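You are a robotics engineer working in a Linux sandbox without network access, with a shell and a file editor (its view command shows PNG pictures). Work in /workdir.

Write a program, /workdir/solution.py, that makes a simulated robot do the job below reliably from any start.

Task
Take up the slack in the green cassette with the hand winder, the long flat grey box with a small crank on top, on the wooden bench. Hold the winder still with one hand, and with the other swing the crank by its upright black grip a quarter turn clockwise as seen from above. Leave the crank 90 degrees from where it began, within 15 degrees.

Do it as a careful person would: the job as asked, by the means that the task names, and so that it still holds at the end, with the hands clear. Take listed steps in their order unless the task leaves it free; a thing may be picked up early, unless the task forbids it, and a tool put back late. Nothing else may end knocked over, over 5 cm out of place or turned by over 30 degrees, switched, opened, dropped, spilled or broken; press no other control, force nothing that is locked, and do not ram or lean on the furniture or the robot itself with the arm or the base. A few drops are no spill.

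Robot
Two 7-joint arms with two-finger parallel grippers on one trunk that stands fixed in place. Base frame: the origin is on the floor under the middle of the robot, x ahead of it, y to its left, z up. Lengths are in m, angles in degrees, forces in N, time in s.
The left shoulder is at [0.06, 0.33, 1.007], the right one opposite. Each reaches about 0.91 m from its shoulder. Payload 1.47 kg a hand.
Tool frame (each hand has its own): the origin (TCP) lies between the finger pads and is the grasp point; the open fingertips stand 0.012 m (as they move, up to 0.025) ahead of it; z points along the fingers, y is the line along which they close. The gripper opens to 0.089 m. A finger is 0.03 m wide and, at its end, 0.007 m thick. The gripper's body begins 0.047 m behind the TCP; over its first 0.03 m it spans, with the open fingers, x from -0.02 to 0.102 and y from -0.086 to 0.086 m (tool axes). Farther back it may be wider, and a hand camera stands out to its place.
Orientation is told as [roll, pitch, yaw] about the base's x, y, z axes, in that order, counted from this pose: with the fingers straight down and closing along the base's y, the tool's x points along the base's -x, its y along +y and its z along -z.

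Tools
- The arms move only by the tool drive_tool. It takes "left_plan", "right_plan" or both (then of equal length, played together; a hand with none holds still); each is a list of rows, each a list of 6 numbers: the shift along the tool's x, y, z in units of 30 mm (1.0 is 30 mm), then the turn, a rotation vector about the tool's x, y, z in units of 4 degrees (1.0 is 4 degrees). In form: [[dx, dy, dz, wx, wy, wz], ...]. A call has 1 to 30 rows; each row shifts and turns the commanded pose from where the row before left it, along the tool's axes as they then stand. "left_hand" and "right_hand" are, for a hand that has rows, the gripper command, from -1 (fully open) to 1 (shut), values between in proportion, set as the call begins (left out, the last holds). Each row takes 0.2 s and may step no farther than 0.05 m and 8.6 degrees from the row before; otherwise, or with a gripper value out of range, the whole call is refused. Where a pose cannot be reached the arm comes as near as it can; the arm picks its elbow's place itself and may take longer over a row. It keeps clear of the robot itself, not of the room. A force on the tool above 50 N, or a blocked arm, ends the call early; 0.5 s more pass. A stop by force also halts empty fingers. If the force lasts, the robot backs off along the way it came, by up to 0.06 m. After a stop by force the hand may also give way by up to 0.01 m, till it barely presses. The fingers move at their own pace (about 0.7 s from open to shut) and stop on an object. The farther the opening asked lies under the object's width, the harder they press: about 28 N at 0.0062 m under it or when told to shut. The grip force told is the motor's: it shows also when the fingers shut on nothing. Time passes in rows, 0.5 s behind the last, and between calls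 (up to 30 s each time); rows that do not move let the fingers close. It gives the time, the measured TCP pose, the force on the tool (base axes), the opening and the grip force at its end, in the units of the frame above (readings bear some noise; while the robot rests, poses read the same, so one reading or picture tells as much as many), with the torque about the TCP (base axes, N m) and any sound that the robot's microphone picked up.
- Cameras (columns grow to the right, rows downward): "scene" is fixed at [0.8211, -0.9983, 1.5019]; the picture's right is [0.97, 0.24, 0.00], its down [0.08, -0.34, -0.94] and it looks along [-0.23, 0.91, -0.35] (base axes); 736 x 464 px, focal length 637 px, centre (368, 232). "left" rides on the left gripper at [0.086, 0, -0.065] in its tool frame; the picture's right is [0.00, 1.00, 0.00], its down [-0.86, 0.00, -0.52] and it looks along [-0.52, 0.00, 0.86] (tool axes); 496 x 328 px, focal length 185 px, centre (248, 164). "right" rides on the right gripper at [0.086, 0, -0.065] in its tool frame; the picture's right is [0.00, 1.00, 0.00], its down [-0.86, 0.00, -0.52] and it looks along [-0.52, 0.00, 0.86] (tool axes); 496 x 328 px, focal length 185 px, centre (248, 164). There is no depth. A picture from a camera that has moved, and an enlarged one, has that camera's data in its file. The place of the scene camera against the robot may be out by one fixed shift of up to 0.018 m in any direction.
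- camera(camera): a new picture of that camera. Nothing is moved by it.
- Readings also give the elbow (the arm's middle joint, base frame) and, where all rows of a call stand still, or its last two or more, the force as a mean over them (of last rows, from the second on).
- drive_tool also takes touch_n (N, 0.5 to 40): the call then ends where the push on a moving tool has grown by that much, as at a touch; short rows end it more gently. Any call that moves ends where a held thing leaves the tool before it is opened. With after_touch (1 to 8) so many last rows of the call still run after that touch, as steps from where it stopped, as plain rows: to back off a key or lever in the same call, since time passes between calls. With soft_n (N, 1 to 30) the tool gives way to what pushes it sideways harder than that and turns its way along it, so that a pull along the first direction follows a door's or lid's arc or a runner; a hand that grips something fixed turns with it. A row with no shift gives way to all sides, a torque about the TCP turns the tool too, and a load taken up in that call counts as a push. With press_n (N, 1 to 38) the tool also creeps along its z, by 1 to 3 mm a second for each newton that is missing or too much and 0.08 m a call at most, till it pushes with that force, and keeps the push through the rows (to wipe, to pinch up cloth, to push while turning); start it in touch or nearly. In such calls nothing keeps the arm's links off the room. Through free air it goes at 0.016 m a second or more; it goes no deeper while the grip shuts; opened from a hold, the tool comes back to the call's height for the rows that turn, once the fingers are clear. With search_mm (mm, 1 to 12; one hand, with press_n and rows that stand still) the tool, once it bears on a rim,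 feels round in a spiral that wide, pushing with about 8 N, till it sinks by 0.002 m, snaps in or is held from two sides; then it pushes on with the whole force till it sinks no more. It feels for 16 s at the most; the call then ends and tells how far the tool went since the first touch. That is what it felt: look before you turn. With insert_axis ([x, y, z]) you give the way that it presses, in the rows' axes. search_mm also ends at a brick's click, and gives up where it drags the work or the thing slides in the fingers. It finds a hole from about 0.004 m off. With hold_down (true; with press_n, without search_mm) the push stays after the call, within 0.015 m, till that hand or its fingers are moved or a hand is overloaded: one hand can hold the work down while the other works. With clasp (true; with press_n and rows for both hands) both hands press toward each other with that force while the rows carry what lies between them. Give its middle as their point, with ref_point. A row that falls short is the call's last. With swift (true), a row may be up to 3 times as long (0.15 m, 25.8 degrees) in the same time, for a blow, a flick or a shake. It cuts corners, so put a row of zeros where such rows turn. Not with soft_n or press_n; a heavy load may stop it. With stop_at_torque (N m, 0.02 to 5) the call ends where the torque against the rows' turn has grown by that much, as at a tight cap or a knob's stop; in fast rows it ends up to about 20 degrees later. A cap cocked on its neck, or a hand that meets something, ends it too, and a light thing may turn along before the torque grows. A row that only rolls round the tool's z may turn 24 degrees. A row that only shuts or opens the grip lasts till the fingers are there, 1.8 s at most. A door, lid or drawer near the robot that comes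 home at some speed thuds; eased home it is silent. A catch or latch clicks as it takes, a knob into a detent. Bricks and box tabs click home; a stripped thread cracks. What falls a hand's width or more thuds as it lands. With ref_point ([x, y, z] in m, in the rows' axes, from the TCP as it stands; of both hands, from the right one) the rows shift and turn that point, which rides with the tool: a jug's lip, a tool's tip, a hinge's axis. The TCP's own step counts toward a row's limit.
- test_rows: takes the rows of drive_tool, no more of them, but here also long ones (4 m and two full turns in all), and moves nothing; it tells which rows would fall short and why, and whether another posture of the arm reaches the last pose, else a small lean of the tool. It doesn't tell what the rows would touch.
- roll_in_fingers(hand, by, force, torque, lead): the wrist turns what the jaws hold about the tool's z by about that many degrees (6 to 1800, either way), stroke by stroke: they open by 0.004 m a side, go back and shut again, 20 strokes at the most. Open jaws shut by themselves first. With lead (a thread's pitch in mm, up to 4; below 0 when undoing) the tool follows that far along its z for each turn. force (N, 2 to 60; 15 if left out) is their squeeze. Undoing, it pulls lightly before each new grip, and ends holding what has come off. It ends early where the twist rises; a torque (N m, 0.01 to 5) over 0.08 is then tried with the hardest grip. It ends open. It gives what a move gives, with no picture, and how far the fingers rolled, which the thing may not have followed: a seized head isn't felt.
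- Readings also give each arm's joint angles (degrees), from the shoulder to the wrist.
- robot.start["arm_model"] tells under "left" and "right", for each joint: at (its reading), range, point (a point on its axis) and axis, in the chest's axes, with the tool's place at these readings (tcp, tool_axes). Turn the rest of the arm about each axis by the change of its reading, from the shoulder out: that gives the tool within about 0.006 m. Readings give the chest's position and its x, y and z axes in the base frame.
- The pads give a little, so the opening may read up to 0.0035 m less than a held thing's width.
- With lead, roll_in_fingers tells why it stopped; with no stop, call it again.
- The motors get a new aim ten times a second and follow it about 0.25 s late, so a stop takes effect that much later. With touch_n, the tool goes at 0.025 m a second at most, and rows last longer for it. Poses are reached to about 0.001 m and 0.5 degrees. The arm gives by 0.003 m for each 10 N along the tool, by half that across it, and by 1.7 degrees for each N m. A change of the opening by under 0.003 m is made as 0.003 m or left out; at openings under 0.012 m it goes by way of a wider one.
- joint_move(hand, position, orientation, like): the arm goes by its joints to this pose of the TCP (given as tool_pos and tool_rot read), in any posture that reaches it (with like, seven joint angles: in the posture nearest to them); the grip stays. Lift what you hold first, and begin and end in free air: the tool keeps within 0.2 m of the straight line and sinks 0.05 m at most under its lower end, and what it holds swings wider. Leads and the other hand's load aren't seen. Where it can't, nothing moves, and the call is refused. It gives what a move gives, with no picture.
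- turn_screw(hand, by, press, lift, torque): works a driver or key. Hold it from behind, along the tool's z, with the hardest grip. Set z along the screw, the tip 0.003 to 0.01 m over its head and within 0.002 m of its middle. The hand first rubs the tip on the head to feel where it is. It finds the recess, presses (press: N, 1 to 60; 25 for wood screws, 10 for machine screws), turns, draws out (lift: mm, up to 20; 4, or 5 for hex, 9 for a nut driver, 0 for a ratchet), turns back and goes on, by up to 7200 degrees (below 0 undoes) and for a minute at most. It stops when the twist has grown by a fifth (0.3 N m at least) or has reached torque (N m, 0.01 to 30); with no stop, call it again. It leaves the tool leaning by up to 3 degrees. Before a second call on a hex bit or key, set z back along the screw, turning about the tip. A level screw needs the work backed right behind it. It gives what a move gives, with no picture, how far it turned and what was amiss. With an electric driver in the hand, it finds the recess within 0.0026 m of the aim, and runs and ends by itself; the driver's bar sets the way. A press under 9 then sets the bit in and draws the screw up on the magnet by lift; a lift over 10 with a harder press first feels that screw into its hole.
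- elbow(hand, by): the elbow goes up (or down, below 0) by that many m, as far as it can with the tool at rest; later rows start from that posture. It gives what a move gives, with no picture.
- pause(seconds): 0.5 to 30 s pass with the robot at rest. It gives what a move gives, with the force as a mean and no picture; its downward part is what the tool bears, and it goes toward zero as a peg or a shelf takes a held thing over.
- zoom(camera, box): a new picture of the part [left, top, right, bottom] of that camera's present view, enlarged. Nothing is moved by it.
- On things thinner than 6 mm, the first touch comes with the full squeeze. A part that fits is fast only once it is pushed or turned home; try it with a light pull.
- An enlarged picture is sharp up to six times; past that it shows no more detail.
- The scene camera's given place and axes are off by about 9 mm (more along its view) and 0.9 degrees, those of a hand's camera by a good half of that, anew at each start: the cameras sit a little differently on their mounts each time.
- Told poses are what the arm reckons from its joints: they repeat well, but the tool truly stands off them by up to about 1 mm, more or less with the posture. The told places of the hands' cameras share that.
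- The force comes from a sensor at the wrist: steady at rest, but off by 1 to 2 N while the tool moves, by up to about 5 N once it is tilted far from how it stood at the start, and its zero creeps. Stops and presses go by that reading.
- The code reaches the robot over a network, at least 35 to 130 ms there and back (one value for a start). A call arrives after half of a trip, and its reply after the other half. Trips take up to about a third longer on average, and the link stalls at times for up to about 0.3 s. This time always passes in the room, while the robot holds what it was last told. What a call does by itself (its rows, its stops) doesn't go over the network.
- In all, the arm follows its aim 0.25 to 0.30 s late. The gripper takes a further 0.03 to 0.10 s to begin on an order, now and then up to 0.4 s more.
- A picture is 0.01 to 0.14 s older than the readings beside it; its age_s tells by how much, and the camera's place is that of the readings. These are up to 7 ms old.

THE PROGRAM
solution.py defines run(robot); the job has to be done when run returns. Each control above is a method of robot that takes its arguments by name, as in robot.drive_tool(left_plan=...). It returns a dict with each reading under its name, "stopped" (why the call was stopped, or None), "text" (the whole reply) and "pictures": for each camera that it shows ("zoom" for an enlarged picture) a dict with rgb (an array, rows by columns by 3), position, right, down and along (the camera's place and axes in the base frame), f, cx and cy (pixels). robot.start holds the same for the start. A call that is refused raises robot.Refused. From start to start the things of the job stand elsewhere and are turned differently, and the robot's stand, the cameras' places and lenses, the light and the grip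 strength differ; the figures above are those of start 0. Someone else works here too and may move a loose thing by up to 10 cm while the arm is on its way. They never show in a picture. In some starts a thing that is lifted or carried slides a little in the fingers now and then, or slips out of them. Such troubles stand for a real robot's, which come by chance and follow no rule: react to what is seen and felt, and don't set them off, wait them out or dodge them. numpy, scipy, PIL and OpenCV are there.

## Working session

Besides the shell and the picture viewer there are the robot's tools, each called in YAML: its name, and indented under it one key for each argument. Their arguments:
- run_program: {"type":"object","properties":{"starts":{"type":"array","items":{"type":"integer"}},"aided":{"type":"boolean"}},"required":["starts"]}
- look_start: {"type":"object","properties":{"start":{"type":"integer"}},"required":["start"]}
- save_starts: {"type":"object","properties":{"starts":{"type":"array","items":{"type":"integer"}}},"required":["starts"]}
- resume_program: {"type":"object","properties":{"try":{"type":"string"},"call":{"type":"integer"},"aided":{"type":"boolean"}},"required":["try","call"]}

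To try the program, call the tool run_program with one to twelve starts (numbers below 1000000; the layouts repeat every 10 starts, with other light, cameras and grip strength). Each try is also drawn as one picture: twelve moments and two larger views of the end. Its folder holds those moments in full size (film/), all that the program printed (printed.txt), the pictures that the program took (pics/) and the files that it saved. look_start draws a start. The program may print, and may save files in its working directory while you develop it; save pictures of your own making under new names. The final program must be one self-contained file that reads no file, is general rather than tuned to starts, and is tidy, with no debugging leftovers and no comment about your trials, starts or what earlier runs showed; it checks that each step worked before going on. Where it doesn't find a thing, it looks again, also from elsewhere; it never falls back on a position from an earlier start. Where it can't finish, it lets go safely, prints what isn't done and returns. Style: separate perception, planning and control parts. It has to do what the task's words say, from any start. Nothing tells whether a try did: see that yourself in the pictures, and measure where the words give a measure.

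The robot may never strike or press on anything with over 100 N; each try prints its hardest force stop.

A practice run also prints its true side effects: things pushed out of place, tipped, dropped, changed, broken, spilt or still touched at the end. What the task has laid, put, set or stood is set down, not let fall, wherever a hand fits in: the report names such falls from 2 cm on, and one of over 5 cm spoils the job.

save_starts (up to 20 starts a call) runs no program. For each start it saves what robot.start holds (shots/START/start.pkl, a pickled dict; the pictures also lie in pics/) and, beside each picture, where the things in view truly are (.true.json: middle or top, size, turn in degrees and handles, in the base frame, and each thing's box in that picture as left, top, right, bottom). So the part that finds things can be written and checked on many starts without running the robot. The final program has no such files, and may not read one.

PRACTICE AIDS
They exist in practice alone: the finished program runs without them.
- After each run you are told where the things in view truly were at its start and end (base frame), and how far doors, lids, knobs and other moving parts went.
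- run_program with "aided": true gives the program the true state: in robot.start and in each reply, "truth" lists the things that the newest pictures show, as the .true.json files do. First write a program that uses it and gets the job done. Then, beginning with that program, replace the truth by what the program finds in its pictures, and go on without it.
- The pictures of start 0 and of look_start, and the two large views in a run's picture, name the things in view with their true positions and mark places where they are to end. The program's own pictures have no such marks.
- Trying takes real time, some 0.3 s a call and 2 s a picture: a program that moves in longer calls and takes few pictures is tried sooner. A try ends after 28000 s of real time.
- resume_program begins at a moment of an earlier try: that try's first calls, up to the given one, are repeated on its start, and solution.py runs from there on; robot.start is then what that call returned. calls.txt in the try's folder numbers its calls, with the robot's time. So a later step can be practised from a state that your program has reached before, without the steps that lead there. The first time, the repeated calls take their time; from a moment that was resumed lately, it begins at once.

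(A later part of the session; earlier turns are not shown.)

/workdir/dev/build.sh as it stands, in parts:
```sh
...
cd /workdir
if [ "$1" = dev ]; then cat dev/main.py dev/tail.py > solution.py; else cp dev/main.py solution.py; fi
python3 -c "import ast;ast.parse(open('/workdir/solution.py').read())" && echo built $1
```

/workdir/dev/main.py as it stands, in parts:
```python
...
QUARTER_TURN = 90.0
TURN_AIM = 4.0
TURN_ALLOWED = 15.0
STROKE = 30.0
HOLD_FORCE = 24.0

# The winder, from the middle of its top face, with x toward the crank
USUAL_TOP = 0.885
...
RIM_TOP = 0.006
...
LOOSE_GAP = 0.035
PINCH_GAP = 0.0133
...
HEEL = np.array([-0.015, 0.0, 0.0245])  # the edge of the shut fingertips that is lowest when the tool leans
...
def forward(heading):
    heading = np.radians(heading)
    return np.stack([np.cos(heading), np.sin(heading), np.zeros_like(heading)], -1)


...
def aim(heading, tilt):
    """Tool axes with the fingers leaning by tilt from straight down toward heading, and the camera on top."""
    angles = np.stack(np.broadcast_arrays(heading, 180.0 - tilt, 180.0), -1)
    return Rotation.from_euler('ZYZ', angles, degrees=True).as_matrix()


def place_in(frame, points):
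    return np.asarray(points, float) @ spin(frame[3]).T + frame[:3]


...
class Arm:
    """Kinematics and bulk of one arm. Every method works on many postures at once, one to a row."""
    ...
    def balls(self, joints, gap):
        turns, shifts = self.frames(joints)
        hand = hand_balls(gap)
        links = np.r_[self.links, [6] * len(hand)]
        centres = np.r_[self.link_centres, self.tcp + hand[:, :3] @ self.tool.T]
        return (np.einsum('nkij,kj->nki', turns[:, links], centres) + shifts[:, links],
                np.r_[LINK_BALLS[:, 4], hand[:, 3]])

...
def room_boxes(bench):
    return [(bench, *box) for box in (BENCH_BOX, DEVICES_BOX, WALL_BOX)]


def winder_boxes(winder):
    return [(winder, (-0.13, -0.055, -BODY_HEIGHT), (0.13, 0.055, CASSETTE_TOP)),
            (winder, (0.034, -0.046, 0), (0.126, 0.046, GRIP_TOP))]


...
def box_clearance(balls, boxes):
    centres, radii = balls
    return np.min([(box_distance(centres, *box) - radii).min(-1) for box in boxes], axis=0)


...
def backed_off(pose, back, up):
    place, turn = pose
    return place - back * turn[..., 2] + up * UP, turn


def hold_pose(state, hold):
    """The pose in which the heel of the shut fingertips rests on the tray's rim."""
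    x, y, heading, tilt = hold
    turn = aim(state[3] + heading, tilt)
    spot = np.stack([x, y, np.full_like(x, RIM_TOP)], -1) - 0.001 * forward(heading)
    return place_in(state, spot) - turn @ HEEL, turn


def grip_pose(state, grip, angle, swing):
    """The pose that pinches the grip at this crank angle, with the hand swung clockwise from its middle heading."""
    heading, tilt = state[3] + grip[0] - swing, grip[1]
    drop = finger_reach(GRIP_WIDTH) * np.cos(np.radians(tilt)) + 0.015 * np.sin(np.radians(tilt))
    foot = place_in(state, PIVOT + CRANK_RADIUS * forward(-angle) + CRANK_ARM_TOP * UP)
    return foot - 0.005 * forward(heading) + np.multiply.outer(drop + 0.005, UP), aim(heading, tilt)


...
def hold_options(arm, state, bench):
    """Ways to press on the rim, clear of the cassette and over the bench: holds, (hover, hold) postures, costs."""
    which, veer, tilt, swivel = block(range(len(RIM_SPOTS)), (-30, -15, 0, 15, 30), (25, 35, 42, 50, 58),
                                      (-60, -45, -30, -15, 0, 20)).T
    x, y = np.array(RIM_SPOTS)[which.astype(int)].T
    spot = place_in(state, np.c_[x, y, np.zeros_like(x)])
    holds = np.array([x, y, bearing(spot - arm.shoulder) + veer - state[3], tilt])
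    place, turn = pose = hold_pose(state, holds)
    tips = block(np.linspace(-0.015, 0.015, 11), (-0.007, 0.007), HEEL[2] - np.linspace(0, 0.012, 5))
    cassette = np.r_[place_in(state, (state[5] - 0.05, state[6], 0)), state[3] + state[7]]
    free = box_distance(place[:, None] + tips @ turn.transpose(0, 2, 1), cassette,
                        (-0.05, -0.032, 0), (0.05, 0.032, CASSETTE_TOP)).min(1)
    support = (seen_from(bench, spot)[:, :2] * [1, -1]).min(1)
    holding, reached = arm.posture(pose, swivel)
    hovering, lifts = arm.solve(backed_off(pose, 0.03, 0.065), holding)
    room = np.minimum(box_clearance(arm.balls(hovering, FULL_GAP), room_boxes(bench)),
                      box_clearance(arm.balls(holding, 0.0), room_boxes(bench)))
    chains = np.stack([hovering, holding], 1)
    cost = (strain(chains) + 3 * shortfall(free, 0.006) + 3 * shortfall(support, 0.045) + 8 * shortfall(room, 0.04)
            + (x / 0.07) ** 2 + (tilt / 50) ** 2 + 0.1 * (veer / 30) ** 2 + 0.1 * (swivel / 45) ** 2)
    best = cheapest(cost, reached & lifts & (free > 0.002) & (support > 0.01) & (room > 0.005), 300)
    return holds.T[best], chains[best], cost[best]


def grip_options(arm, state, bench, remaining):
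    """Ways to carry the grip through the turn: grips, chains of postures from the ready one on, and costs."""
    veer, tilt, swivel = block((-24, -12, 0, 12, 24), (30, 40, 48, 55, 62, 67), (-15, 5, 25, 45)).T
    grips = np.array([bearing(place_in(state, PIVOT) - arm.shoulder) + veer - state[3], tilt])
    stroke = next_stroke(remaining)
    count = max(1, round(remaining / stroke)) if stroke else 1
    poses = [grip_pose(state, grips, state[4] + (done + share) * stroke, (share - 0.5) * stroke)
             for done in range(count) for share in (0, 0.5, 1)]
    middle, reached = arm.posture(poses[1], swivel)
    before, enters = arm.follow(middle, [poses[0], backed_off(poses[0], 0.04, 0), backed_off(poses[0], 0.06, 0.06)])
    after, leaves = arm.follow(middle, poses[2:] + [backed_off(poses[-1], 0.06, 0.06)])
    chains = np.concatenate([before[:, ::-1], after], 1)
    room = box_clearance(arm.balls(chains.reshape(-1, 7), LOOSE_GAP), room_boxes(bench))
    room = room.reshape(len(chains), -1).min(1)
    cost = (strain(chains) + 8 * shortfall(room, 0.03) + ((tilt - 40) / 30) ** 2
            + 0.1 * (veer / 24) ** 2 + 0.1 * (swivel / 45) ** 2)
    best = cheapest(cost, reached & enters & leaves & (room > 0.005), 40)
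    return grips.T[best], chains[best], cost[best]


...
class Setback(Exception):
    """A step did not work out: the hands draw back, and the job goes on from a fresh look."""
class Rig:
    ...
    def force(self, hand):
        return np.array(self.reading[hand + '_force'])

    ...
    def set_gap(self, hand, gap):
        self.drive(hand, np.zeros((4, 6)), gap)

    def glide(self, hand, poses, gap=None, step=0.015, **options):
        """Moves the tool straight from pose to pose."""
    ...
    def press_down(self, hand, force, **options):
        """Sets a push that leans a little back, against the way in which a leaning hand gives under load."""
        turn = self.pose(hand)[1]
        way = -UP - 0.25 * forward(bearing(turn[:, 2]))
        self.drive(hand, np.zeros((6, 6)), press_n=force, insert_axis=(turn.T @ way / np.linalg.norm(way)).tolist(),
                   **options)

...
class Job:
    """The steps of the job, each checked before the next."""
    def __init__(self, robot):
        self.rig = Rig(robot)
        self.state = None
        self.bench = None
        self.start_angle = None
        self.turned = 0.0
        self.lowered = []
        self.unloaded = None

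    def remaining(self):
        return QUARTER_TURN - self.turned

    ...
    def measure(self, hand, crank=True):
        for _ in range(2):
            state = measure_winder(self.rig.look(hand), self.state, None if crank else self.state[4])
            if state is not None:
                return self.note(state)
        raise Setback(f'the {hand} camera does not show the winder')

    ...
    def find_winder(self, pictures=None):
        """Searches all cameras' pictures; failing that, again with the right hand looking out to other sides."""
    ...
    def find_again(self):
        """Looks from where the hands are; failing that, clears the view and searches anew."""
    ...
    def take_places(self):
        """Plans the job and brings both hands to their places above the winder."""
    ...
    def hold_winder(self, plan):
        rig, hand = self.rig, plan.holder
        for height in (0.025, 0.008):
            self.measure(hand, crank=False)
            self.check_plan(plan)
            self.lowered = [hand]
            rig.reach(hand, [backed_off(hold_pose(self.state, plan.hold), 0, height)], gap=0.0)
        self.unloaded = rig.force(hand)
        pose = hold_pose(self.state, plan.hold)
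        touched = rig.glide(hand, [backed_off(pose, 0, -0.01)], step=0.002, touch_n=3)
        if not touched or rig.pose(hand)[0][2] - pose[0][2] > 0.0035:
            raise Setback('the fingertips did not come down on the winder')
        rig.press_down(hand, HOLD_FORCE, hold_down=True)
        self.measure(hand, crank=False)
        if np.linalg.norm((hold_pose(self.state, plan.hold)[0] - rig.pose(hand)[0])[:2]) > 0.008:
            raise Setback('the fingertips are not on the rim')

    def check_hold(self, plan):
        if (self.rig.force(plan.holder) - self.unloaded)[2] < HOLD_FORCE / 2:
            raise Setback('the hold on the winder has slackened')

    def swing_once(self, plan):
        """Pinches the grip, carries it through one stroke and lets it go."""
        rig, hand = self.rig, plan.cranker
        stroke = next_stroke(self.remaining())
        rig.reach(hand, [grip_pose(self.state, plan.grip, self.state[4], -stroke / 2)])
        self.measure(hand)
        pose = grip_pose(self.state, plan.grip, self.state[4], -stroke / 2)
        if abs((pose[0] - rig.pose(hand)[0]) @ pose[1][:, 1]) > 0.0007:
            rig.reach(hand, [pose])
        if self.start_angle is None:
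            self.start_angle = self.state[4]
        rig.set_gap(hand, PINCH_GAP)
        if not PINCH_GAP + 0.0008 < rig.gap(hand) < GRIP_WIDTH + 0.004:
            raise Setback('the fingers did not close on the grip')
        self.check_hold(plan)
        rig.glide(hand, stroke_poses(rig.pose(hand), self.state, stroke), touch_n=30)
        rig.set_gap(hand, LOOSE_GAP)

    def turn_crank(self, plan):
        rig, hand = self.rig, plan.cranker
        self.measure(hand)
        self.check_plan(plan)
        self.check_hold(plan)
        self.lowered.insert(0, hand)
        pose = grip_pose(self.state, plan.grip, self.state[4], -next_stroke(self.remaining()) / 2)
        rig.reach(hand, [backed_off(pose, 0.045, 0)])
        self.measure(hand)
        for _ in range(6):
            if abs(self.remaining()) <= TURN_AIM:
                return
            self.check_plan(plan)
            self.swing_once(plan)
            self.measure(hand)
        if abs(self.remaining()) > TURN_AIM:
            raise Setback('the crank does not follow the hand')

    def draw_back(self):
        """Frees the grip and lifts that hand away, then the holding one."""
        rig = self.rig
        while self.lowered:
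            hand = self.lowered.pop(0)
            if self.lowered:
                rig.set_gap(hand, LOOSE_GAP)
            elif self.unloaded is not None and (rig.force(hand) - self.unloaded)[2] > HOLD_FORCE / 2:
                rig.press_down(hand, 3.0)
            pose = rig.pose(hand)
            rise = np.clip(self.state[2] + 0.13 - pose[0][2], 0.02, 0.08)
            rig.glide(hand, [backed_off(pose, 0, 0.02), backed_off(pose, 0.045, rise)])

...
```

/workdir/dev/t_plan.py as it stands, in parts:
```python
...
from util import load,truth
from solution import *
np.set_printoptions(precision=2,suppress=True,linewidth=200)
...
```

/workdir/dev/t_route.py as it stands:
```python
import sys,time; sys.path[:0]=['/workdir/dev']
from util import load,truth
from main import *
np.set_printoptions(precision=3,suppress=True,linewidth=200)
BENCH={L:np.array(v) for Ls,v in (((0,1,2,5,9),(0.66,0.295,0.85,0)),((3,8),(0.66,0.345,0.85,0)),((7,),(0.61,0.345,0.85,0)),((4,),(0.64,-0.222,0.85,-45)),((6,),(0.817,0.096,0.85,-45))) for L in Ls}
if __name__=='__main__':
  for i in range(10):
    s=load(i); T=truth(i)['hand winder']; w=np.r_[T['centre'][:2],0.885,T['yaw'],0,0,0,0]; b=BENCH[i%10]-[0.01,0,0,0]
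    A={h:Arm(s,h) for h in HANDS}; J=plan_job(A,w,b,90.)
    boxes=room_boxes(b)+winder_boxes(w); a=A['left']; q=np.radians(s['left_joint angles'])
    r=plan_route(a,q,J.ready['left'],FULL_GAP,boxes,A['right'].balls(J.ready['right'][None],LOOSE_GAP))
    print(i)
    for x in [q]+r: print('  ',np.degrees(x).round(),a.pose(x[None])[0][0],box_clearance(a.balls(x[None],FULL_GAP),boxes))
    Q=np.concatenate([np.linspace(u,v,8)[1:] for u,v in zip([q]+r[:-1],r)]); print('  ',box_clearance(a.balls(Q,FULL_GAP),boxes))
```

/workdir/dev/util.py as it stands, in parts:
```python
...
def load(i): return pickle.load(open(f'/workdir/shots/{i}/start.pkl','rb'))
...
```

```bash
cd /workdir && python3 - <<'EOF'
s=open('dev/main.py').read()
def rep(a,b):
    global s
    assert s.count(a)==1,(s.count(a),a)
    s=s.replace(a,b)
rep("TURN_AIM = 4.0\nTURN_ALLOWED = 15.0\n","TURN_AIM = 4.0\nTURN_ACCEPTED = 8.0\n")
rep("(25, 35, 42, 50, 58),\n                                      (-60","(25, 35, 42, 50, 58, 64, 70),\n                                      (-60")
rep("HEEL[2] - np.linspace(0, 0.012, 5))","HEEL[2] - np.linspace(0, 0.021, 8))")
rep("(30, 40, 48, 55, 62, 67), (-15, 5, 25, 45)).T","(30, 40, 48, 55, 62, 67, 73), (-15, 5, 25, 45)).T")
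rep('''    room = box_clearance(arm.balls(chains.reshape(-1, 7), LOOSE_GAP), room_boxes(bench))
    room = room.reshape(len(chains), -1).min(1)
''','''    balls = arm.balls(chains.reshape(-1, 7), LOOSE_GAP)
    room, over_winder = (box_clearance(balls, boxes).reshape(len(chains), -1).min(1)
                         for boxes in (room_boxes(bench), winder_boxes(state)[:1]))
''')
rep("reached & enters & leaves & (room > 0.005), 40)","reached & enters & leaves & (room > 0.005) & (over_winder > 0), 40)")
rep('''def winder_boxes(winder):
''','''def winder_boxes(winder):
    """The body with the cassette, and the space that the crank sweeps."""
''')
rep('''        self.lowered = []
        self.unloaded = None
''','''        self.lowered_holder = None
        self.lowered_cranker = None
        self.unloaded_force = np.zeros(3)
''')
rep("            self.lowered = [hand]\n","            self.lowered_holder, self.unloaded_force = hand, rig.force(hand)\n")
rep("        self.unloaded = rig.force(hand)\n","")
rep('''    def check_hold(self, plan):
        if (self.rig.force(plan.holder) - self.unloaded)[2] < HOLD_FORCE / 2:
''','''    def presses(self, hand):
        return (self.rig.force(hand) - self.unloaded_force)[2] > HOLD_FORCE / 2

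    def check_hold(self, plan):
        if not self.presses(plan.holder):
''')
rep('''        if self.start_angle is None:
            self.start_angle = self.state[4]
        rig.set_gap(hand, PINCH_GAP)''','''        rig.set_gap(hand, PINCH_GAP)''')
rep("        self.lowered.insert(0, hand)\n","        self.lowered_cranker = hand\n")
rep('''        self.measure(hand)
        for _ in range(6):''','''        self.measure(hand)
        if self.start_angle is None:
            self.start_angle = self.state[4]
        for _ in range(6):''')
a=s.index("    def draw_back(self):")
s=s[:a]+'''    def lift(self, hand):
        pose = self.rig.pose(hand)
        rise = np.clip(self.state[2] + 0.13 - pose[0][2], 0.02, 0.08)
        stopped = self.rig.glide(hand, [backed_off(pose, 0, 0.02), backed_off(pose, 0.045, rise)])
        if stopped:
            raise Setback(f'the {hand} hand did not come clear ({stopped})')

    def draw_back(self):
        """Frees the grip and lifts that hand away; only then eases off the hold, so that nothing is dragged."""
        if self.lowered_cranker:
            self.rig.set_gap(self.lowered_cranker, LOOSE_GAP)
            self.lift(self.lowered_cranker)
            self.lowered_cranker = None
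        if self.lowered_holder:
            if self.presses(self.lowered_holder):
                self.rig.press_down(self.lowered_holder, 3.0)
            self.lift(self.lowered_holder)
            self.lowered_holder = None

    def attempt(self, pictures):
        if self.state is None:
            self.find_winder(pictures)
        else:
            self.find_again()
        if abs(self.remaining()) > TURN_ACCEPTED:
            plan = self.take_places()
            self.hold_winder(plan)
            self.turn_crank(plan)
            self.draw_back()
            self.measure(plan.cranker)
        if abs(self.remaining()) > TURN_ACCEPTED:
            raise Setback('the crank did not stay at a quarter turn')


def run(robot):
    job = Job(robot)
    for attempt in range(ATTEMPTS):
        try:
            job.draw_back()
            job.attempt(None if attempt else robot.start['pictures'])
        except (Setback, robot.Refused) as setback:
            print(f'Setback: {setback}.')
        else:
            print(f'Done: the crank stands {job.turned:.0f} degrees clockwise of where it began.')
            return
    try:
        job.draw_back()
    except (Setback, robot.Refused) as setback:
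        print(f'Not done: the hands are not clear of the winder: {setback}.')
    print(f'Not done: the crank was last seen {job.turned:.0f} of {QUARTER_TURN:.0f} degrees round.')
'''
rep("HOLD_FORCE = 24.0\n","HOLD_FORCE = 24.0\nATTEMPTS = 6\n")
open('dev/main.py','w').write(s)
EOF
time python3 dev/t_none.py; sed -i 's#^import sys,time,pickle; sys.path.*#import sys,time,pickle; sys.path[:0]=["/workdir/dev"]#; s/^from solution import/from main import/' dev/t_plan.py && python3 dev/t_plan.py
```

```text
(0, 0.743, 0.202, -188) right 16.7 hold [-0.03, 0.042, 58.0] grip t73 q46 [62. 35.] [120. -62.] (3s)
(1, 0.867, 0.184, -80) NONE holds L/R [300, 0] grips L/R [8, 0]
(1, 0.871, 0.172, -73) NONE holds L/R [300, 2] grips L/R [5, 0]
(3, 0.873, 0.219, -83) NONE holds L/R [300, 0] grips L/R [23, 0]
(3, 0.855, 0.217, -90) NONE holds L/R [300, 0] grips L/R [38, 0]
(4, 0.691, -0.417, -144) NONE holds L/R [0, 300] grips L/R [0, 40]
(4, 0.655, -0.414, -158) NONE holds L/R [3, 300] grips L/R [0, 40]
(4, 0.666, -0.391, -157) left 5.2 hold [-0.03, -0.042, 70.0] grip t30 q46 [57. 38.] [125.  53.] (1s)
(4, 0.692, -0.428, -142) NONE holds L/R [0, 300] grips L/R [0, 40]
(4, 0.654, -0.439, -160) NONE holds L/R [0, 300] grips L/R [0, 40]
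(4, 0.665, -0.418, -134) left 16.3 hold [-0.05, -0.042, 64.0] grip t30 q46 [59. -1.] [116.  54.] (1s)
(6, 0.876, -0.12, -154) NONE holds L/R [36, 289] grips L/R [38, 40]
(6, 0.841, -0.138, -165) left 6.9 hold [-0.01, -0.042, 64.0] grip t30 q46 [54. 28.] [86. 55.] (3s)
(8, 0.857, 0.246, -100) NONE holds L/R [300, 0] grips L/R [36, 0]
(9, 0.835, 0.185, -59) NONE holds L/R [300, 300] grips L/R [8, 0]
(9, 0.838, 0.139, -63) NONE holds L/R [300, 300] grips L/R [7, 0]
(9, 0.873, 0.183, -85) NONE holds L/R [300, 0] grips L/R [9, 0]
(9, 0.867, 0.196, -72) NONE holds L/R [300, 0] grips L/R [6, 0]
(9, 0.839, 0.145, -59) NONE holds L/R [300, 300] grips L/R [5, 0]
0 l 5.4 hold -0.030 -0.043 h-43 t50 [-35  95  41] grip h59 t40  0.080/0.179 0.015/0.025 (0.015) t 3.2 1.0
1 l 3.6 hold -0.030 -0.043 h-45 t64 [-33  97  45] grip h13 t55  0.062/0.194 0.024/0.054 (0.024) t 2.0 1.1
2 l 1.0 hold -0.050 0.043 h-16 t25 [-17  75  49] grip h52 t40  0.076/0.134 0.013/0.056 (0.013) t 3.2 1.1
3 l 0.8 hold -0.030 0.043 h-20 t25 [-17  54  59] grip h46 t48  0.073/0.153 0.053/0.062 (0.054) t 2.2 1.1
4 l 1.9 hold -0.050 -0.043 h-63 t50 [-19  64  29] grip h15 t40  0.081/0.158 0.050/0.136 (0.120) t 2.5 1.6
5 l 2.0 hold -0.030 -0.043 h-38 t58 [-19  82  20] grip h29 t40  0.080/0.170 0.018/0.063 (0.018) t 3.3 1.1
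6 l 2.2 hold -0.050 -0.043 h-53 t50 [19 59 34] grip h44 t40  0.080/0.206 0.055/0.064 (0.326) t 5.5 1.1
7 l 0.9 hold -0.030 0.043 h-12 t25 [ 0 89 43] grip h32 t40  0.075/0.119 -0.007/0.059 (-0.007) t 3.4 1.1
8 l 1.0 hold -0.050 0.043 h-3 t25 [-16  51  58] grip h46 t48  0.077/0.154 0.042/0.061 (0.042) t 2.2 1.0
9 l 1.4 hold -0.050 0.043 h-8 t25 [-33  62  56] grip h30 t48  0.059/0.158 0.018/0.056 (0.018) t 2.9 1.0
real	0m20.240s
user	0m37.155s
sys	0m1.618s
```

```bash
cd /workdir && cat > dev/t_why.py <<'EOF'
import sys,inspect; sys.path[:0]=['/workdir/dev']
from util import load,truth
import main
from main import *
from t_route import BENCH
np.set_printoptions(precision=3,suppress=True,linewidth=200)
def locals_of(fn,*a):
    out={}
    def tr(f,e,x):
        if f.f_code is fn.__code__:
            def t2(f,e,x):
                if e=='return': out.update(f.f_locals)
                return t2
            return t2
    sys.settrace(tr); fn(*a); sys.settrace(None); return out
for c in [(9,.838,.139,-63),(3,.855,.217,-90),(1,.843,.122,-73)]:
    i=c[0]; w=np.r_[c[1:3],0.885,c[3],0,0,0,0]; a=Arm(load(i),'right'); L=locals_of(grip_options,a,w,BENCH[i],90.)
    print(c,np.linalg.norm((place_in(w,(0.118,0,0))-a.shoulder)[:2]).round(3))
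    for t in (55,62,67,73):
        m=L['tilt']==t; print('  ',t,[int(L[k][m].sum()) for k in ('reached','enters','leaves')],L['room'][m].max().round(3),L['over_winder'][m].max().round(3))
w=np.r_[0.753,0.121,0.885,-170,0,0,0,0]; a=Arm(load(0),'left'); L=locals_of(hold_options,a,w,BENCH[0])
for k in L['best'][::25]: print(L['x'][k],L['y'][k],L['veer'][k],L['tilt'][k],L['swivel'][k],L['free'][k].round(4),L['room'][k].round(3),L['cost'][k].round(2))
m=(L['x']==-0.05)&(L['y']<0)&(L['tilt']>=42)&(L['tilt']<=58)&(L['swivel']==-30)
print(np.c_[L['veer'],L['tilt'],L['free'],L['room'],L['cost'],L['reached']][m])
EOF
python3 dev/t_why.py
```

```text
(9, 0.838, 0.139, -63) 0.908
   55 [0, 0, 3] 0.015 -0.022
   62 [9, 0, 3] 0.044 -0.003
   67 [9, 0, 4] 0.036 0.001
   73 [4, 0, 1] 0.015 -0.006
(3, 0.855, 0.217, -90) 0.903
   55 [2, 0, 2] 0.017 -0.011
   62 [12, 0, 0] 0.046 -0.001
   67 [12, 0, 1] 0.04 0.007
   73 [7, 1, 0] 0.016 0.01
(1, 0.843, 0.122, -73) 0.885
   55 [20, 12, 12] 0.043 0.017
   62 [20, 12, 12] 0.047 0.017
   67 [15, 15, 9] 0.046 0.016
   73 [9, 11, 4] 0.041 0.015
-0.01 0.0425 -30.0 25.0 -15.0 0.0035 0.043 0.89
-0.01 0.0425 0.0 25.0 -15.0 0.0027 0.043 1.21
-0.01 0.0425 30.0 42.0 0.0 0.0034 0.045 1.38
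-0.01 0.0425 15.0 35.0 -30.0 0.0026 0.044 1.55
-0.03 0.0425 15.0 35.0 -30.0 0.0026 0.044 1.69
-0.03 0.0425 30.0 50.0 0.0 0.0034 0.045 1.83
-0.05 0.0425 30.0 42.0 -30.0 0.0033 0.045 1.97
-0.01 0.0425 15.0 42.0 -15.0 0.0021 0.045 2.11
-0.05 0.0425 30.0 50.0 -30.0 0.0034 0.045 2.22
-0.01 0.0425 30.0 64.0 -15.0 0.0035 0.041 2.3
-0.07 -0.0425 30.0 25.0 -30.0 0.0031 0.043 2.41
-0.05 0.0425 15.0 42.0 -30.0 0.0022 0.045 2.48
[[-30.     42.      0.002   0.045   2.891   1.   ]
 [-30.     50.      0.003   0.045   2.626   1.   ]
 [-30.     58.      0.004   0.029   3.117   1.   ]
 [-15.     42.      0.001   0.045   2.984   1.   ]
 [-15.     50.      0.002   0.045   2.771   1.   ]
 [-15.     58.      0.003   0.045   2.622   1.   ]
 [  0.     42.      0.002   0.045   2.681   1.   ]
 [  0.     50.      0.002   0.045   3.057   1.   ]
 [  0.     58.      0.003   0.01   19.121   1.   ]
 [ 15.     42.      0.003   0.045   2.224   1.   ]
 [ 15.     50.      0.003   0.045  14.285   1.   ]
 [ 15.     58.      0.003   0.045  14.54    1.   ]
 [ 30.     42.      0.003   0.045   2.269   1.   ]
 [ 30.     50.      0.002   0.045   2.682   1.   ]
 [ 30.     58.      0.002   0.045   3.286   1.   ]]
```

```bash
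cd /workdir && python3 - <<'EOF'
s=open('dev/main.py').read()
a=s.index("def hold_pose("); b=s.index("def grip_pose(")
s=s[:a]+'''def hold_pose(state, hold):
    """The pose in which the heel of the shut fingertips rests on the tray's rim; set askew, it may sit farther back."""
    x, y, heading, tilt = hold
    turn, way = aim(state[3] + heading, tilt), forward(heading)
    askew = np.abs(np.where(np.abs(y) > 0.04, way[..., 0], way[..., 1]))
    spot = np.stack([x, y, np.full_like(x, RIM_TOP)], -1) - (0.001 + 0.003 * askew)[..., None] * way
    return place_in(state, spot) - turn @ HEEL, turn


'''+s[b:]
s=s.replace("(room > 0.005), 300)","(room > 0.005), 700)")
open('dev/main.py','w').write(s)
EOF
python3 dev/t_plan.py; python3 dev/t_none.py | grep -v NONE; awk 'length>120{print FILENAME": "FNR}' dev/main.py
```

```text
0 l 2.9 hold -0.070 -0.043 h-42 t50 [-35  85  44] grip h47 t48  0.064/0.179 0.015/0.053 (0.015) t 5.0 1.8
1 l 3.2 hold -0.050 -0.043 h-28 t58 [-32 100  22] grip h13 t55  0.062/0.194 0.024/0.052 (0.024) t 2.1 0.9
2 l 1.0 hold -0.050 0.043 h-16 t25 [-17  75  49] grip h52 t40  0.076/0.134 0.013/0.050 (0.013) t 5.3 0.9
3 l 0.9 hold -0.050 0.043 h-4 t25 [-16  57  56] grip h46 t48  0.073/0.153 0.054/0.063 (0.054) t 3.7 1.1
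4 l 1.9 hold -0.050 -0.043 h-63 t50 [-19  64  29] grip h15 t40  0.081/0.158 0.050/0.136 (0.120) t 3.4 1.2
5 l 1.7 hold -0.030 -0.043 h-38 t58 [-19  83  20] grip h29 t40  0.080/0.170 0.018/0.063 (0.018) t 5.8 1.2
6 l 2.0 hold -0.050 -0.043 h-53 t50 [-2 58 40] grip h44 t40  0.080/0.206 0.055/0.064 (0.326) t 9.9 1.6
7 l 0.9 hold -0.050 0.043 h5 t25 [ 1 89 45] grip h32 t40  0.075/0.119 -0.007/0.060 (-0.007) t 5.1 1.0
8 l 1.0 hold -0.050 0.043 h-3 t25 [-16  51  58] grip h46 t48  0.077/0.154 0.042/0.062 (0.042) t 3.0 0.9
9 l 1.5 hold -0.050 0.043 h7 t25 [-32  60  56] grip h42 t48  0.075/0.158 0.018/0.057 (0.018) t 4.6 1.0
(0, 0.743, 0.202, -188) right 16.6 hold [-0.03, 0.042, 58.0] grip t73 q46 [62. 35.] [120. -62.] (5s)
(4, 0.666, -0.391, -157) left 5.1 hold [-0.03, -0.042, 70.0] grip t30 q46 [57. 38.] [125.  53.] (1s)
(4, 0.665, -0.418, -134) left 6.7 hold [-0.09, -0.042, 70.0] grip t30 q46 [56. 38.] [128.  35.] (1s)
(6, 0.841, -0.138, -165) left 6.7 hold [-0.01, -0.042, 64.0] grip t30 q46 [54. 28.] [86. 55.] (5s)
```

```bash
cd /workdir && cat > dev/inject.py <<'EOF'


# ---- development fault injection ----
_run2 = run


def run(robot):
    import json
    modes = json.load(open('/workdir/dev/inject.json'))
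    key = str(round(float(robot.start['left_tool_pos'][0]) * 1e4)) + '_' + str(round(float(robot.start['left_tool_pos'][1]) * 1e4))
    mode = modes.get(key, ['none'])
    print('inject', mode)
    g = globals()
    if mode[0] == 'shift':
        n, delta = mode[1], np.r_[mode[2], mode[3], 0, mode[4], 0, 0, 0, 0]
        count, note0 = [0], Job.note

        def note(self, state):
            count[0] += 1
            note0(self, state + delta if count[0] <= n else state)
        Job.note = note
    if mode[0] == 'blind':
        count, search0 = [0], g['search_winder']

        def search(view, middle, half):
            if half > 0.5:
                count[0] += 1
                found = search0(view, middle, half)
                print('search', count[0], round(float(found[0]), 2), np.round(found[1], 2))
                return (0.0, found[1]) if count[0] <= mode[1] or count[0] % 3 == 0 else found
            return search0(view, middle, half)
        g['search_winder'] = search
    if mode[0] in ('swap', 'flat'):
        hold0 = g['hold_options']

        def holds(arm, state, bench):
            h, c, cost = hold0(arm, state, bench)
            keep = np.full(len(h), arm.side < 0) if mode[0] == 'swap' else h[:, 3] >= mode[1]
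            return h[keep], c[keep], cost[keep]
        g['hold_options'] = holds
    if mode[0] == 'flatgrip':
        grip0 = g['grip_options']

        def grips(*a):
            h, c, cost = grip0(*a)
            keep = h[:, 1] >= mode[1]
            return h[keep], c[keep], cost[keep]
        g['grip_options'] = grips
    if mode[0] == 'slack':
        count, check0 = [0], Job.check_hold

        def check(self, plan):
            count[0] += 1
            if count[0] == mode[1]:
                raise Setback('injected')
            check0(self, plan)
        Job.check_hold = check
    _run2(robot)
EOF
cat > dev/mkinject.py <<'EOF'
import sys,json; sys.path.insert(0,'/workdir/dev')
from util import load
M=eval(sys.argv[1]); out={}
for i,m in M.items():
    p=load(i)['left_tool_pos']; out[str(round(float(p[0])*1e4))+'_'+str(round(float(p[1])*1e4))]=m
assert len(out)==len(M)
json.dump(out,open('/workdir/dev/inject.json','w'))
EOF
python3 dev/mkinject.py "{20:['swap'],22:['shift',1,0.07,-0.05,12],23:['shift',2,-0.03,-0.085,-10],24:['flat',70],25:['shift',3,-0.06,0.03,8],27:['blind',3],29:['slack',3]}" && cat dev/main.py dev/tail.py dev/inject.py > solution.py && python3 -c "import ast;ast.parse(open('/workdir/solution.py').read())" && echo ok
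```

```text
ok
```

run_program:
  starts: [20,22,23,24,25,27,29]
  aided: true

```text
start 20: the program ran to its end; ended at 106 s after 59 calls; force stops 0; side effects: none; picture: runs/020_start20/film.png
truly, at the start (base frame, m): hand winder middle [0.753, 0.121, 0.87], turned -170.0 degrees; winder crank middle [0.653, 0.103, 0.908], turned to 0.0 degrees (shut 0.0, open 360.0)
truly, at the end (base frame, m): hand winder middle [0.753, 0.12, 0.87], turned -169.0 degrees; winder crank middle [0.67, 0.127, 0.908], turned to 88.1 degrees (shut 0.0, open 360.0); old mix cassette middle [0.802, 0.129, 0.891], turned -169.0 degrees; master cassette middle [0.73, -0.13, 0.856], turned -88.0 degrees; deck stop button middle [1.0, 0.088, 0.923], slid to -0.0 (shut 0.0, open 0.003); deck forward button middle [1.0, 0.126, 0.923], slid to -0.0 (shut 0.0, open 0.003); deck rewind button middle [1.0, 0.164, 0.923], slid to -0.0 (shut 0.0, open 0.003); deck power switch middle [1.035, 0.042, 0.926], slid to 0.0 (shut 0.0, open 0.014); deck play button middle [1.0, 0.202, 0.923], slid to -0.0 (shut 0.0, open 0.003); tape bench first drawer middle [0.826, -0.025, 0.728], slid to 0.0 (shut 0.0, open 0.36); deck record button middle [1.0, 0.24, 0.923], slid to -0.0 (shut 0.0, open 0.003); deck level knob middle [1.078, 0.035, 0.929], turned to 135.0 degrees (shut 0.0, open 270.0); cassette deck middle [1.07, 0.13, 0.893], turned -90.0 degrees; blank cassette middle [0.74, -0.26, 0.856], turned -88.0 degrees; deck lid middle [1.105, 0.175, 0.94], turned to -0.0 degrees (shut 0.0, open 100.0); tape duplicator middle [1.083, -0.24, 0.895], turned -90.0 degrees
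truly, parts that move: winder crank turns from 0 (shut) to 360 (open) degrees: 0 at the start, -2 to 88.1 on the way, 88.1 at the end; deck stop button slides from 0 (shut) to 3 (open) mm: -0 at the start, -0 to -0 on the way, -0 at the end; deck forward button slides from 0 (shut) to 3 (open) mm: -0 at the start, -0 to -0 on the way, -0 at the end; deck rewind button slides from 0 (shut) to 3 (open) mm: -0 at the start, -0 to -0 on the way, -0 at the end; deck play button slides from 0 (shut) to 3 (open) mm: -0 at the start, -0 to -0 on the way, -0 at the end; deck record button slides from 0 (shut) to 3 (open) mm: -0 at the start, -0 to -0 on the way, -0 at the end; tape bench first drawer slides from 0 (shut) to 360 (open) mm: 0 at the start, 0 to 0 on the way, 0 at the end; deck lid turns from 0 (shut) to 100 (open) degrees: -0 at the start, -0 to -0 on the way, -0 at the end
inject ['swap']
Setback: the winder has been moved.
Done: the crank stands 90 degrees clockwise of where it began.

start 22: the program ran to its end; ended at 102 s after 50 calls; force stops 0; side effects: none; picture: runs/020_start22/film.png
truly, at the start (base frame, m): hand winder middle [0.717, 0.089, 0.87], turned -97.0 degrees; winder crank middle [0.705, -0.012, 0.908], turned to 0.0 degrees (shut 0.0, open 360.0)
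truly, at the end (base frame, m): hand winder middle [0.717, 0.089, 0.87], turned -97.0 degrees; winder crank middle [0.686, 0.011, 0.908], turned to 88.1 degrees (shut 0.0, open 360.0); old mix cassette middle [0.723, 0.139, 0.891], turned -97.0 degrees; master cassette middle [0.73, -0.13, 0.856], turned -88.0 degrees; blank cassette middle [0.74, -0.26, 0.856], turned -88.0 degrees; cassette deck middle [1.07, 0.13, 0.893], turned -90.0 degrees; tape bench first drawer middle [0.826, -0.025, 0.728], slid to 0.0 (shut 0.0, open 0.36); duplicator power switch middle [1.022, -0.123, 0.931], slid to 0.0 (shut 0.0, open 0.014)
truly, parts that move: winder crank turns from 0 (shut) to 360 (open) degrees: 0 at the start, -1.2 to 88.1 on the way, 88.1 at the end; deck stop button slides from 0 (shut) to 3 (open) mm: -0 at the start, -0 to -0 on the way, -0 at the end; deck forward button slides from 0 (shut) to 3 (open) mm: -0 at the start, -0 to -0 on the way, -0 at the end; deck rewind button slides from 0 (shut) to 3 (open) mm: -0 at the start, -0 to -0 on the way, -0 at the end; deck play button slides from 0 (shut) to 3 (open) mm: -0 at the start, -0 to -0 on the way, -0 at the end; tape bench first drawer slides from 0 (shut) to 360 (open) mm: 0 at the start, 0 to 0 on the way, 0 at the end; deck level knob turns from 0 (shut) to 270 (open) degrees: 135 at the start, 135 to 135 on the way, 135 at the end; cassette master lid turns from 0 (shut) to 100 (open) degrees: -0 at the start, -0 to -0 on the way, -0 at the end
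inject ['shift', 1, 0.07, -0.05, 12]
Setback: the winder has been moved.
Done: the crank stands 91 degrees clockwise of where it began.

start 23: the program ran to its end; ended at 103 s after 52 calls; force stops 0; side effects: none; picture: runs/020_start23/film.png
truly, at the start (base frame, m): hand winder middle [0.782, 0.237, 0.87], turned -97.0 degrees; winder crank middle [0.769, 0.136, 0.908], turned to 0.0 degrees (shut 0.0, open 360.0)
truly, at the end (base frame, m): hand winder middle [0.782, 0.237, 0.87], turned -97.0 degrees; winder crank middle [0.75, 0.161, 0.908], turned to 91.6 degrees (shut 0.0, open 360.0); old mix cassette middle [0.788, 0.287, 0.891], turned -97.0 degrees; deck record button middle [1.0, 0.29, 0.923], slid to -0.0 (shut 0.0, open 0.003); deck play button middle [1.0, 0.252, 0.923], slid to -0.0 (shut 0.0, open 0.003); deck rewind button middle [1.0, 0.214, 0.923], slid to -0.0 (shut 0.0, open 0.003); deck forward button middle [1.0, 0.176, 0.923], slid to -0.0 (shut 0.0, open 0.003); deck stop button middle [1.0, 0.138, 0.923], slid to -0.0 (shut 0.0, open 0.003); master cassette middle [0.73, -0.08, 0.856], turned -88.0 degrees; deck power switch middle [1.035, 0.092, 0.926], slid to 0.0 (shut 0.0, open 0.014); deck lid middle [1.105, 0.225, 0.94], turned to -0.0 degrees (shut 0.0, open 100.0); cassette deck middle [1.07, 0.18, 0.893], turned -90.0 degrees; deck level knob middle [1.078, 0.085, 0.929], turned to 135.0 degrees (shut 0.0, open 270.0); tape bench first drawer middle [0.826, 0.025, 0.728], slid to 0.0 (shut 0.0, open 0.36); blank cassette middle [0.74, -0.21, 0.856], turned -88.0 degrees; duplicator power switch middle [1.022, -0.073, 0.931], slid to 0.0 (shut 0.0, open 0.014)
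truly, parts that move: winder crank turns from 0 (shut) to 360 (open) degrees: 0 at the start, -0.5 to 91.6 on the way, 91.6 at the end; deck forward button slides from 0 (shut) to 3 (open) mm: -0 at the start, -0 to -0 on the way, -0 at the end; deck rewind button slides from 0 (shut) to 3 (open) mm: -0 at the start, -0 to -0 on the way, -0 at the end; deck stop button slides from 0 (shut) to 3 (open) mm: -0 at the start, -0 to -0 on the way, -0 at the end; deck play button slides from 0 (shut) to 3 (open) mm: -0 at the start, -0 to -0 on the way, -0 at the end; deck record button slides from 0 (shut) to 3 (open) mm: -0 at the start, -0 to -0 on the way, -0 at the end; deck power switch slides from 0 (shut) to 14 (open) mm: 0 at the start, 0 to 0 on the way, 0 at the end; tape bench first drawer slides from 0 (shut) to 360 (open) mm: 0 at the start, 0 to 0 on the way, 0 at the end
inject ['shift', 2, -0.03, -0.085, -10]
Setback: the left camera does not show the winder.
Done: the crank stands 93 degrees clockwise of where it began.

start 24: the program ran to its end; ended at 82 s after 46 calls; force stops 0; side effects: none; picture: runs/020_start24/film.png
truly, at the start (base frame, m): hand winder middle [0.612, -0.368, 0.87], turned -148.0 degrees; winder crank middle [0.525, -0.422, 0.908], turned to -0.0 degrees (shut 0.0, open 360.0); master cassette middle [0.389, -0.573, 0.856], turned -133.0 degrees; blank cassette middle [0.304, -0.672, 0.856], turned -133.0 degrees
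truly, at the end (base frame, m): hand winder middle [0.612, -0.368, 0.87], turned -148.0 degrees; winder crank middle [0.531, -0.392, 0.908], turned to 88.0 degrees (shut 0.0, open 360.0); old mix cassette middle [0.654, -0.342, 0.891], turned -148.0 degrees; master cassette middle [0.389, -0.573, 0.856], turned -133.0 degrees; deck record button middle [0.841, -0.502, 0.923], slid to -0.0 (shut 0.0, open 0.003); deck stop button middle [0.734, -0.61, 0.923], slid to -0.0 (shut 0.0, open 0.003); deck play button middle [0.815, -0.529, 0.923], slid to -0.0 (shut 0.0, open 0.003); deck forward button middle [0.761, -0.583, 0.923], slid to -0.0 (shut 0.0, open 0.003); deck rewind button middle [0.788, -0.556, 0.923], slid to -0.0 (shut 0.0, open 0.003); tape bench first drawer middle [0.531, -0.566, 0.728], slid to 0.0 (shut 0.0, open 0.36); deck power switch middle [0.726, -0.667, 0.926], slid to 0.0 (shut 0.0, open 0.014); blank cassette middle [0.304, -0.672, 0.856], turned -133.0 degrees; duplicator power switch middle [0.6, -0.774, 0.931], slid to 0.0 (shut 0.0, open 0.014); deck level knob middle [0.752, -0.702, 0.929], turned to 135.0 degrees (shut 0.0, open 270.0); cassette deck middle [0.813, -0.629, 0.893], turned -135.0 degrees
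truly, parts that move: winder crank turns from 0 (shut) to 360 (open) degrees: -0 at the start, -0 to 88 on the way, 88 at the end; deck stop button slides from 0 (shut) to 3 (open) mm: -0 at the start, -0 to -0 on the way, -0 at the end; deck forward button slides from 0 (shut) to 3 (open) mm: -0 at the start, -0 to -0 on the way, -0 at the end; deck rewind button slides from 0 (shut) to 3 (open) mm: -0 at the start, -0 to -0 on the way, -0 at the end; tape bench first drawer slides from 0 (shut) to 360 (open) mm: 0 at the start, 0 to 0 on the way, 0 at the end; deck play button slides from 0 (shut) to 3 (open) mm: -0 at the start, -0 to -0 on the way, -0 at the end; deck level knob turns from 0 (shut) to 270 (open) degrees: 135 at the start, 135 to 135 on the way, 135 at the end; deck record button slides from 0 (shut) to 3 (open) mm: -0 at the start, -0 to -0 on the way, -0 at the end
inject ['flat', 70]
Done: the crank stands 89 degrees clockwise of where it began.

start 25: the program ran to its end; ended at 110 s after 56 calls; force stops 0; side effects: none; picture: runs/020_start25/film.png
truly, at the start (base frame, m): hand winder middle [0.855, -0.016, 0.87], turned -94.0 degrees; winder crank middle [0.847, -0.118, 0.908], turned to 0.0 degrees (shut 0.0, open 360.0)
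truly, at the end (base frame, m): hand winder middle [0.855, -0.016, 0.87], turned -94.0 degrees; winder crank middle [0.827, -0.095, 0.908], turned to 87.5 degrees (shut 0.0, open 360.0); old mix cassette middle [0.859, 0.034, 0.891], turned -94.0 degrees; master cassette middle [0.73, -0.13, 0.856], turned -88.0 degrees; deck stop button middle [1.0, 0.088, 0.923], slid to -0.0 (shut 0.0, open 0.003); blank cassette middle [0.74, -0.26, 0.856], turned -88.0 degrees; deck forward button middle [1.0, 0.126, 0.923], slid to -0.0 (shut 0.0, open 0.003); deck rewind button middle [1.0, 0.164, 0.923], slid to -0.0 (shut 0.0, open 0.003); duplicator power switch middle [1.022, -0.123, 0.931], slid to 0.0 (shut 0.0, open 0.014); deck power switch middle [1.035, 0.042, 0.926], slid to 0.0 (shut 0.0, open 0.014); deck play button middle [1.0, 0.202, 0.923], slid to -0.0 (shut 0.0, open 0.003); deck record button middle [1.0, 0.24, 0.923], slid to -0.0 (shut 0.0, open 0.003); deck level knob middle [1.078, 0.035, 0.929], turned to 135.0 degrees (shut 0.0, open 270.0); cassette deck middle [1.07, 0.13, 0.893], turned -90.0 degrees; cassette master lid middle [1.119, -0.16, 0.945], turned to -0.0 degrees (shut 0.0, open 100.0); deck lid middle [1.105, 0.175, 0.94], turned to -0.0 degrees (shut 0.0, open 100.0)
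truly, parts that move: winder crank turns from 0 (shut) to 360 (open) degrees: 0 at the start, -0.2 to 87.5 on the way, 87.5 at the end; deck stop button slides from 0 (shut) to 3 (open) mm: -0 at the start, -0 to -0 on the way, -0 at the end; duplicator power switch slides from 0 (shut) to 14 (open) mm: 0 at the start, 0 to 0 on the way, 0 at the end; deck forward button slides from 0 (shut) to 3 (open) mm: -0 at the start, -0 to -0 on the way, -0 at the end; deck power switch slides from 0 (shut) to 14 (open) mm: 0 at the start, 0 to 0 on the way, 0 at the end; deck rewind button slides from 0 (shut) to 3 (open) mm: -0 at the start, -0 to -0 on the way, -0 at the end; deck play button slides from 0 (shut) to 3 (open) mm: -0 at the start, -0 to -0 on the way, -0 at the end; tape bench first drawer slides from 0 (shut) to 360 (open) mm: 0 at the start, 0 to 0 on the way, 0 at the end
inject ['shift', 3, -0.06, 0.03, 8]
Setback: the fingertips did not come down on the winder.
Done: the crank stands 90 degrees clockwise of where it began.

start 27: the program ran to its end; ended at 90 s after 49 calls; force stops 0; side effects: none; picture: runs/020_start27/film.png
truly, at the start (base frame, m): hand winder middle [0.697, 0.157, 0.87], turned -85.0 degrees; winder crank middle [0.706, 0.055, 0.908], turned to -0.0 degrees (shut 0.0, open 360.0)
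truly, at the end (base frame, m): hand winder middle [0.698, 0.157, 0.87], turned -84.0 degrees; winder crank middle [0.684, 0.075, 0.908], turned to 89.5 degrees (shut 0.0, open 360.0); old mix cassette middle [0.693, 0.206, 0.891], turned -84.0 degrees; master cassette middle [0.68, -0.08, 0.856], turned -88.0 degrees; deck rewind button middle [0.95, 0.214, 0.923], slid to -0.0 (shut 0.0, open 0.003); deck forward button middle [0.95, 0.176, 0.923], slid to -0.0 (shut 0.0, open 0.003); deck play button middle [0.95, 0.252, 0.923], slid to -0.0 (shut 0.0, open 0.003); deck stop button middle [0.95, 0.138, 0.923], slid to -0.0 (shut 0.0, open 0.003); deck record button middle [0.95, 0.29, 0.923], slid to -0.0 (shut 0.0, open 0.003); blank cassette middle [0.69, -0.21, 0.856], turned -88.0 degrees; cassette deck middle [1.02, 0.18, 0.893], turned -90.0 degrees; tape bench first drawer middle [0.776, 0.025, 0.728], slid to 0.0 (shut 0.0, open 0.36); duplicator power switch middle [0.972, -0.073, 0.931], slid to 0.0 (shut 0.0, open 0.014)
truly, parts that move: winder crank turns from 0 (shut) to 360 (open) degrees: -0 at the start, -1 to 89.5 on the way, 89.5 at the end; deck stop button slides from 0 (shut) to 3 (open) mm: -0 at the start, -0 to -0 on the way, -0 at the end; deck forward button slides from 0 (shut) to 3 (open) mm: -0 at the start, -0 to -0 on the way, -0 at the end; deck rewind button slides from 0 (shut) to 3 (open) mm: -0 at the start, -0 to -0 on the way, -0 at the end; deck play button slides from 0 (shut) to 3 (open) mm: -0 at the start, -0 to -0 on the way, -0 at the end; deck record button slides from 0 (shut) to 3 (open) mm: -0 at the start, -0 to -0 on the way, -0 at the end; deck level knob turns from 0 (shut) to 270 (open) degrees: 135 at the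 start, 135 to 135 on the way, 135 at the end; tape bench first drawer slides from 0 (shut) to 360 (open) mm: 0 at the start, 0 to 0 on the way, 0 at the end
inject ['blind', 3]
search 1 0.59 [6.70e-01 1.60e-01 8.80e-01 2.58e+02]
search 2 0.8 [7.00e-01 1.60e-01 8.80e-01 2.76e+02]
search 3 0.69 [7.00e-01 1.30e-01 8.80e-01 2.76e+02]
search 4 0.83 [6.90e-01 1.50e-01 8.80e-01 2.76e+02]
search 5 0.8 [7.00e-01 1.60e-01 8.80e-01 2.76e+02]
search 6 0.69 [7.00e-01 1.30e-01 8.80e-01 2.76e+02]
Done: the crank stands 92 degrees clockwise of where it began.

start 29: the program ran to its end; ended at 135 s after 68 calls; force stops 0; side effects: none; picture: runs/020_start29/film.png
truly, at the start (base frame, m): hand winder middle [0.787, 0.171, 0.87], turned -75.0 degrees; winder crank middle [0.814, 0.073, 0.908], turned to -0.0 degrees (shut 0.0, open 360.0)
truly, at the end (base frame, m): hand winder middle [0.787, 0.171, 0.87], turned -75.0 degrees; winder crank middle [0.787, 0.088, 0.908], turned to 89.0 degrees (shut 0.0, open 360.0); old mix cassette middle [0.774, 0.219, 0.891], turned -75.0 degrees; deck play button middle [1.0, 0.202, 0.923], slid to -0.0 (shut 0.0, open 0.003); deck record button middle [1.0, 0.24, 0.923], slid to -0.0 (shut 0.0, open 0.003); deck rewind button middle [1.0, 0.164, 0.923], slid to -0.0 (shut 0.0, open 0.003); deck forward button middle [1.0, 0.126, 0.923], slid to -0.0 (shut 0.0, open 0.003); deck stop button middle [1.0, 0.088, 0.923], slid to -0.0 (shut 0.0, open 0.003); master cassette middle [0.73, -0.13, 0.856], turned -88.0 degrees; deck power switch middle [1.035, 0.042, 0.926], slid to 0.0 (shut 0.0, open 0.014); cassette deck middle [1.07, 0.13, 0.893], turned -90.0 degrees; deck lid middle [1.105, 0.175, 0.94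], turned to -0.0 degrees (shut 0.0, open 100.0); tape bench first drawer middle [0.826, -0.025, 0.728], slid to 0.0 (shut 0.0, open 0.36); deck level knob middle [1.078, 0.035, 0.929], turned to 135.0 degrees (shut 0.0, open 270.0); duplicator power switch middle [1.022, -0.123, 0.931], slid to 0.0 (shut 0.0, open 0.014); blank cassette middle [0.74, -0.26, 0.856], turned -88.0 degrees
truly, parts that move: winder crank turns from 0 (shut) to 360 (open) degrees: -0 at the start, -1.2 to 89 on the way, 89 at the end; deck forward button slides from 0 (shut) to 3 (open) mm: -0 at the start, -0 to -0 on the way, -0 at the end; deck stop button slides from 0 (shut) to 3 (open) mm: -0 at the start, -0 to -0 on the way, -0 at the end; deck rewind button slides from 0 (shut) to 3 (open) mm: -0 at the start, -0 to -0 on the way, -0 at the end; deck play button slides from 0 (shut) to 3 (open) mm: -0 at the start, -0 to -0 on the way, -0 at the end; deck record button slides from 0 (shut) to 3 (open) mm: -0 at the start, -0 to -0 on the way, -0 at the end; tape bench first drawer slides from 0 (shut) to 360 (open) mm: 0 at the start, 0 to 0 on the way, 0 at the end; deck lid turns from 0 (shut) to 100 (open) degrees: -0 at the start, -0 to -0 on the way, -0 at the end
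inject ['slack', 3]
Setback: injected.
Done: the crank stands 90 degrees clockwise of where it began.
```

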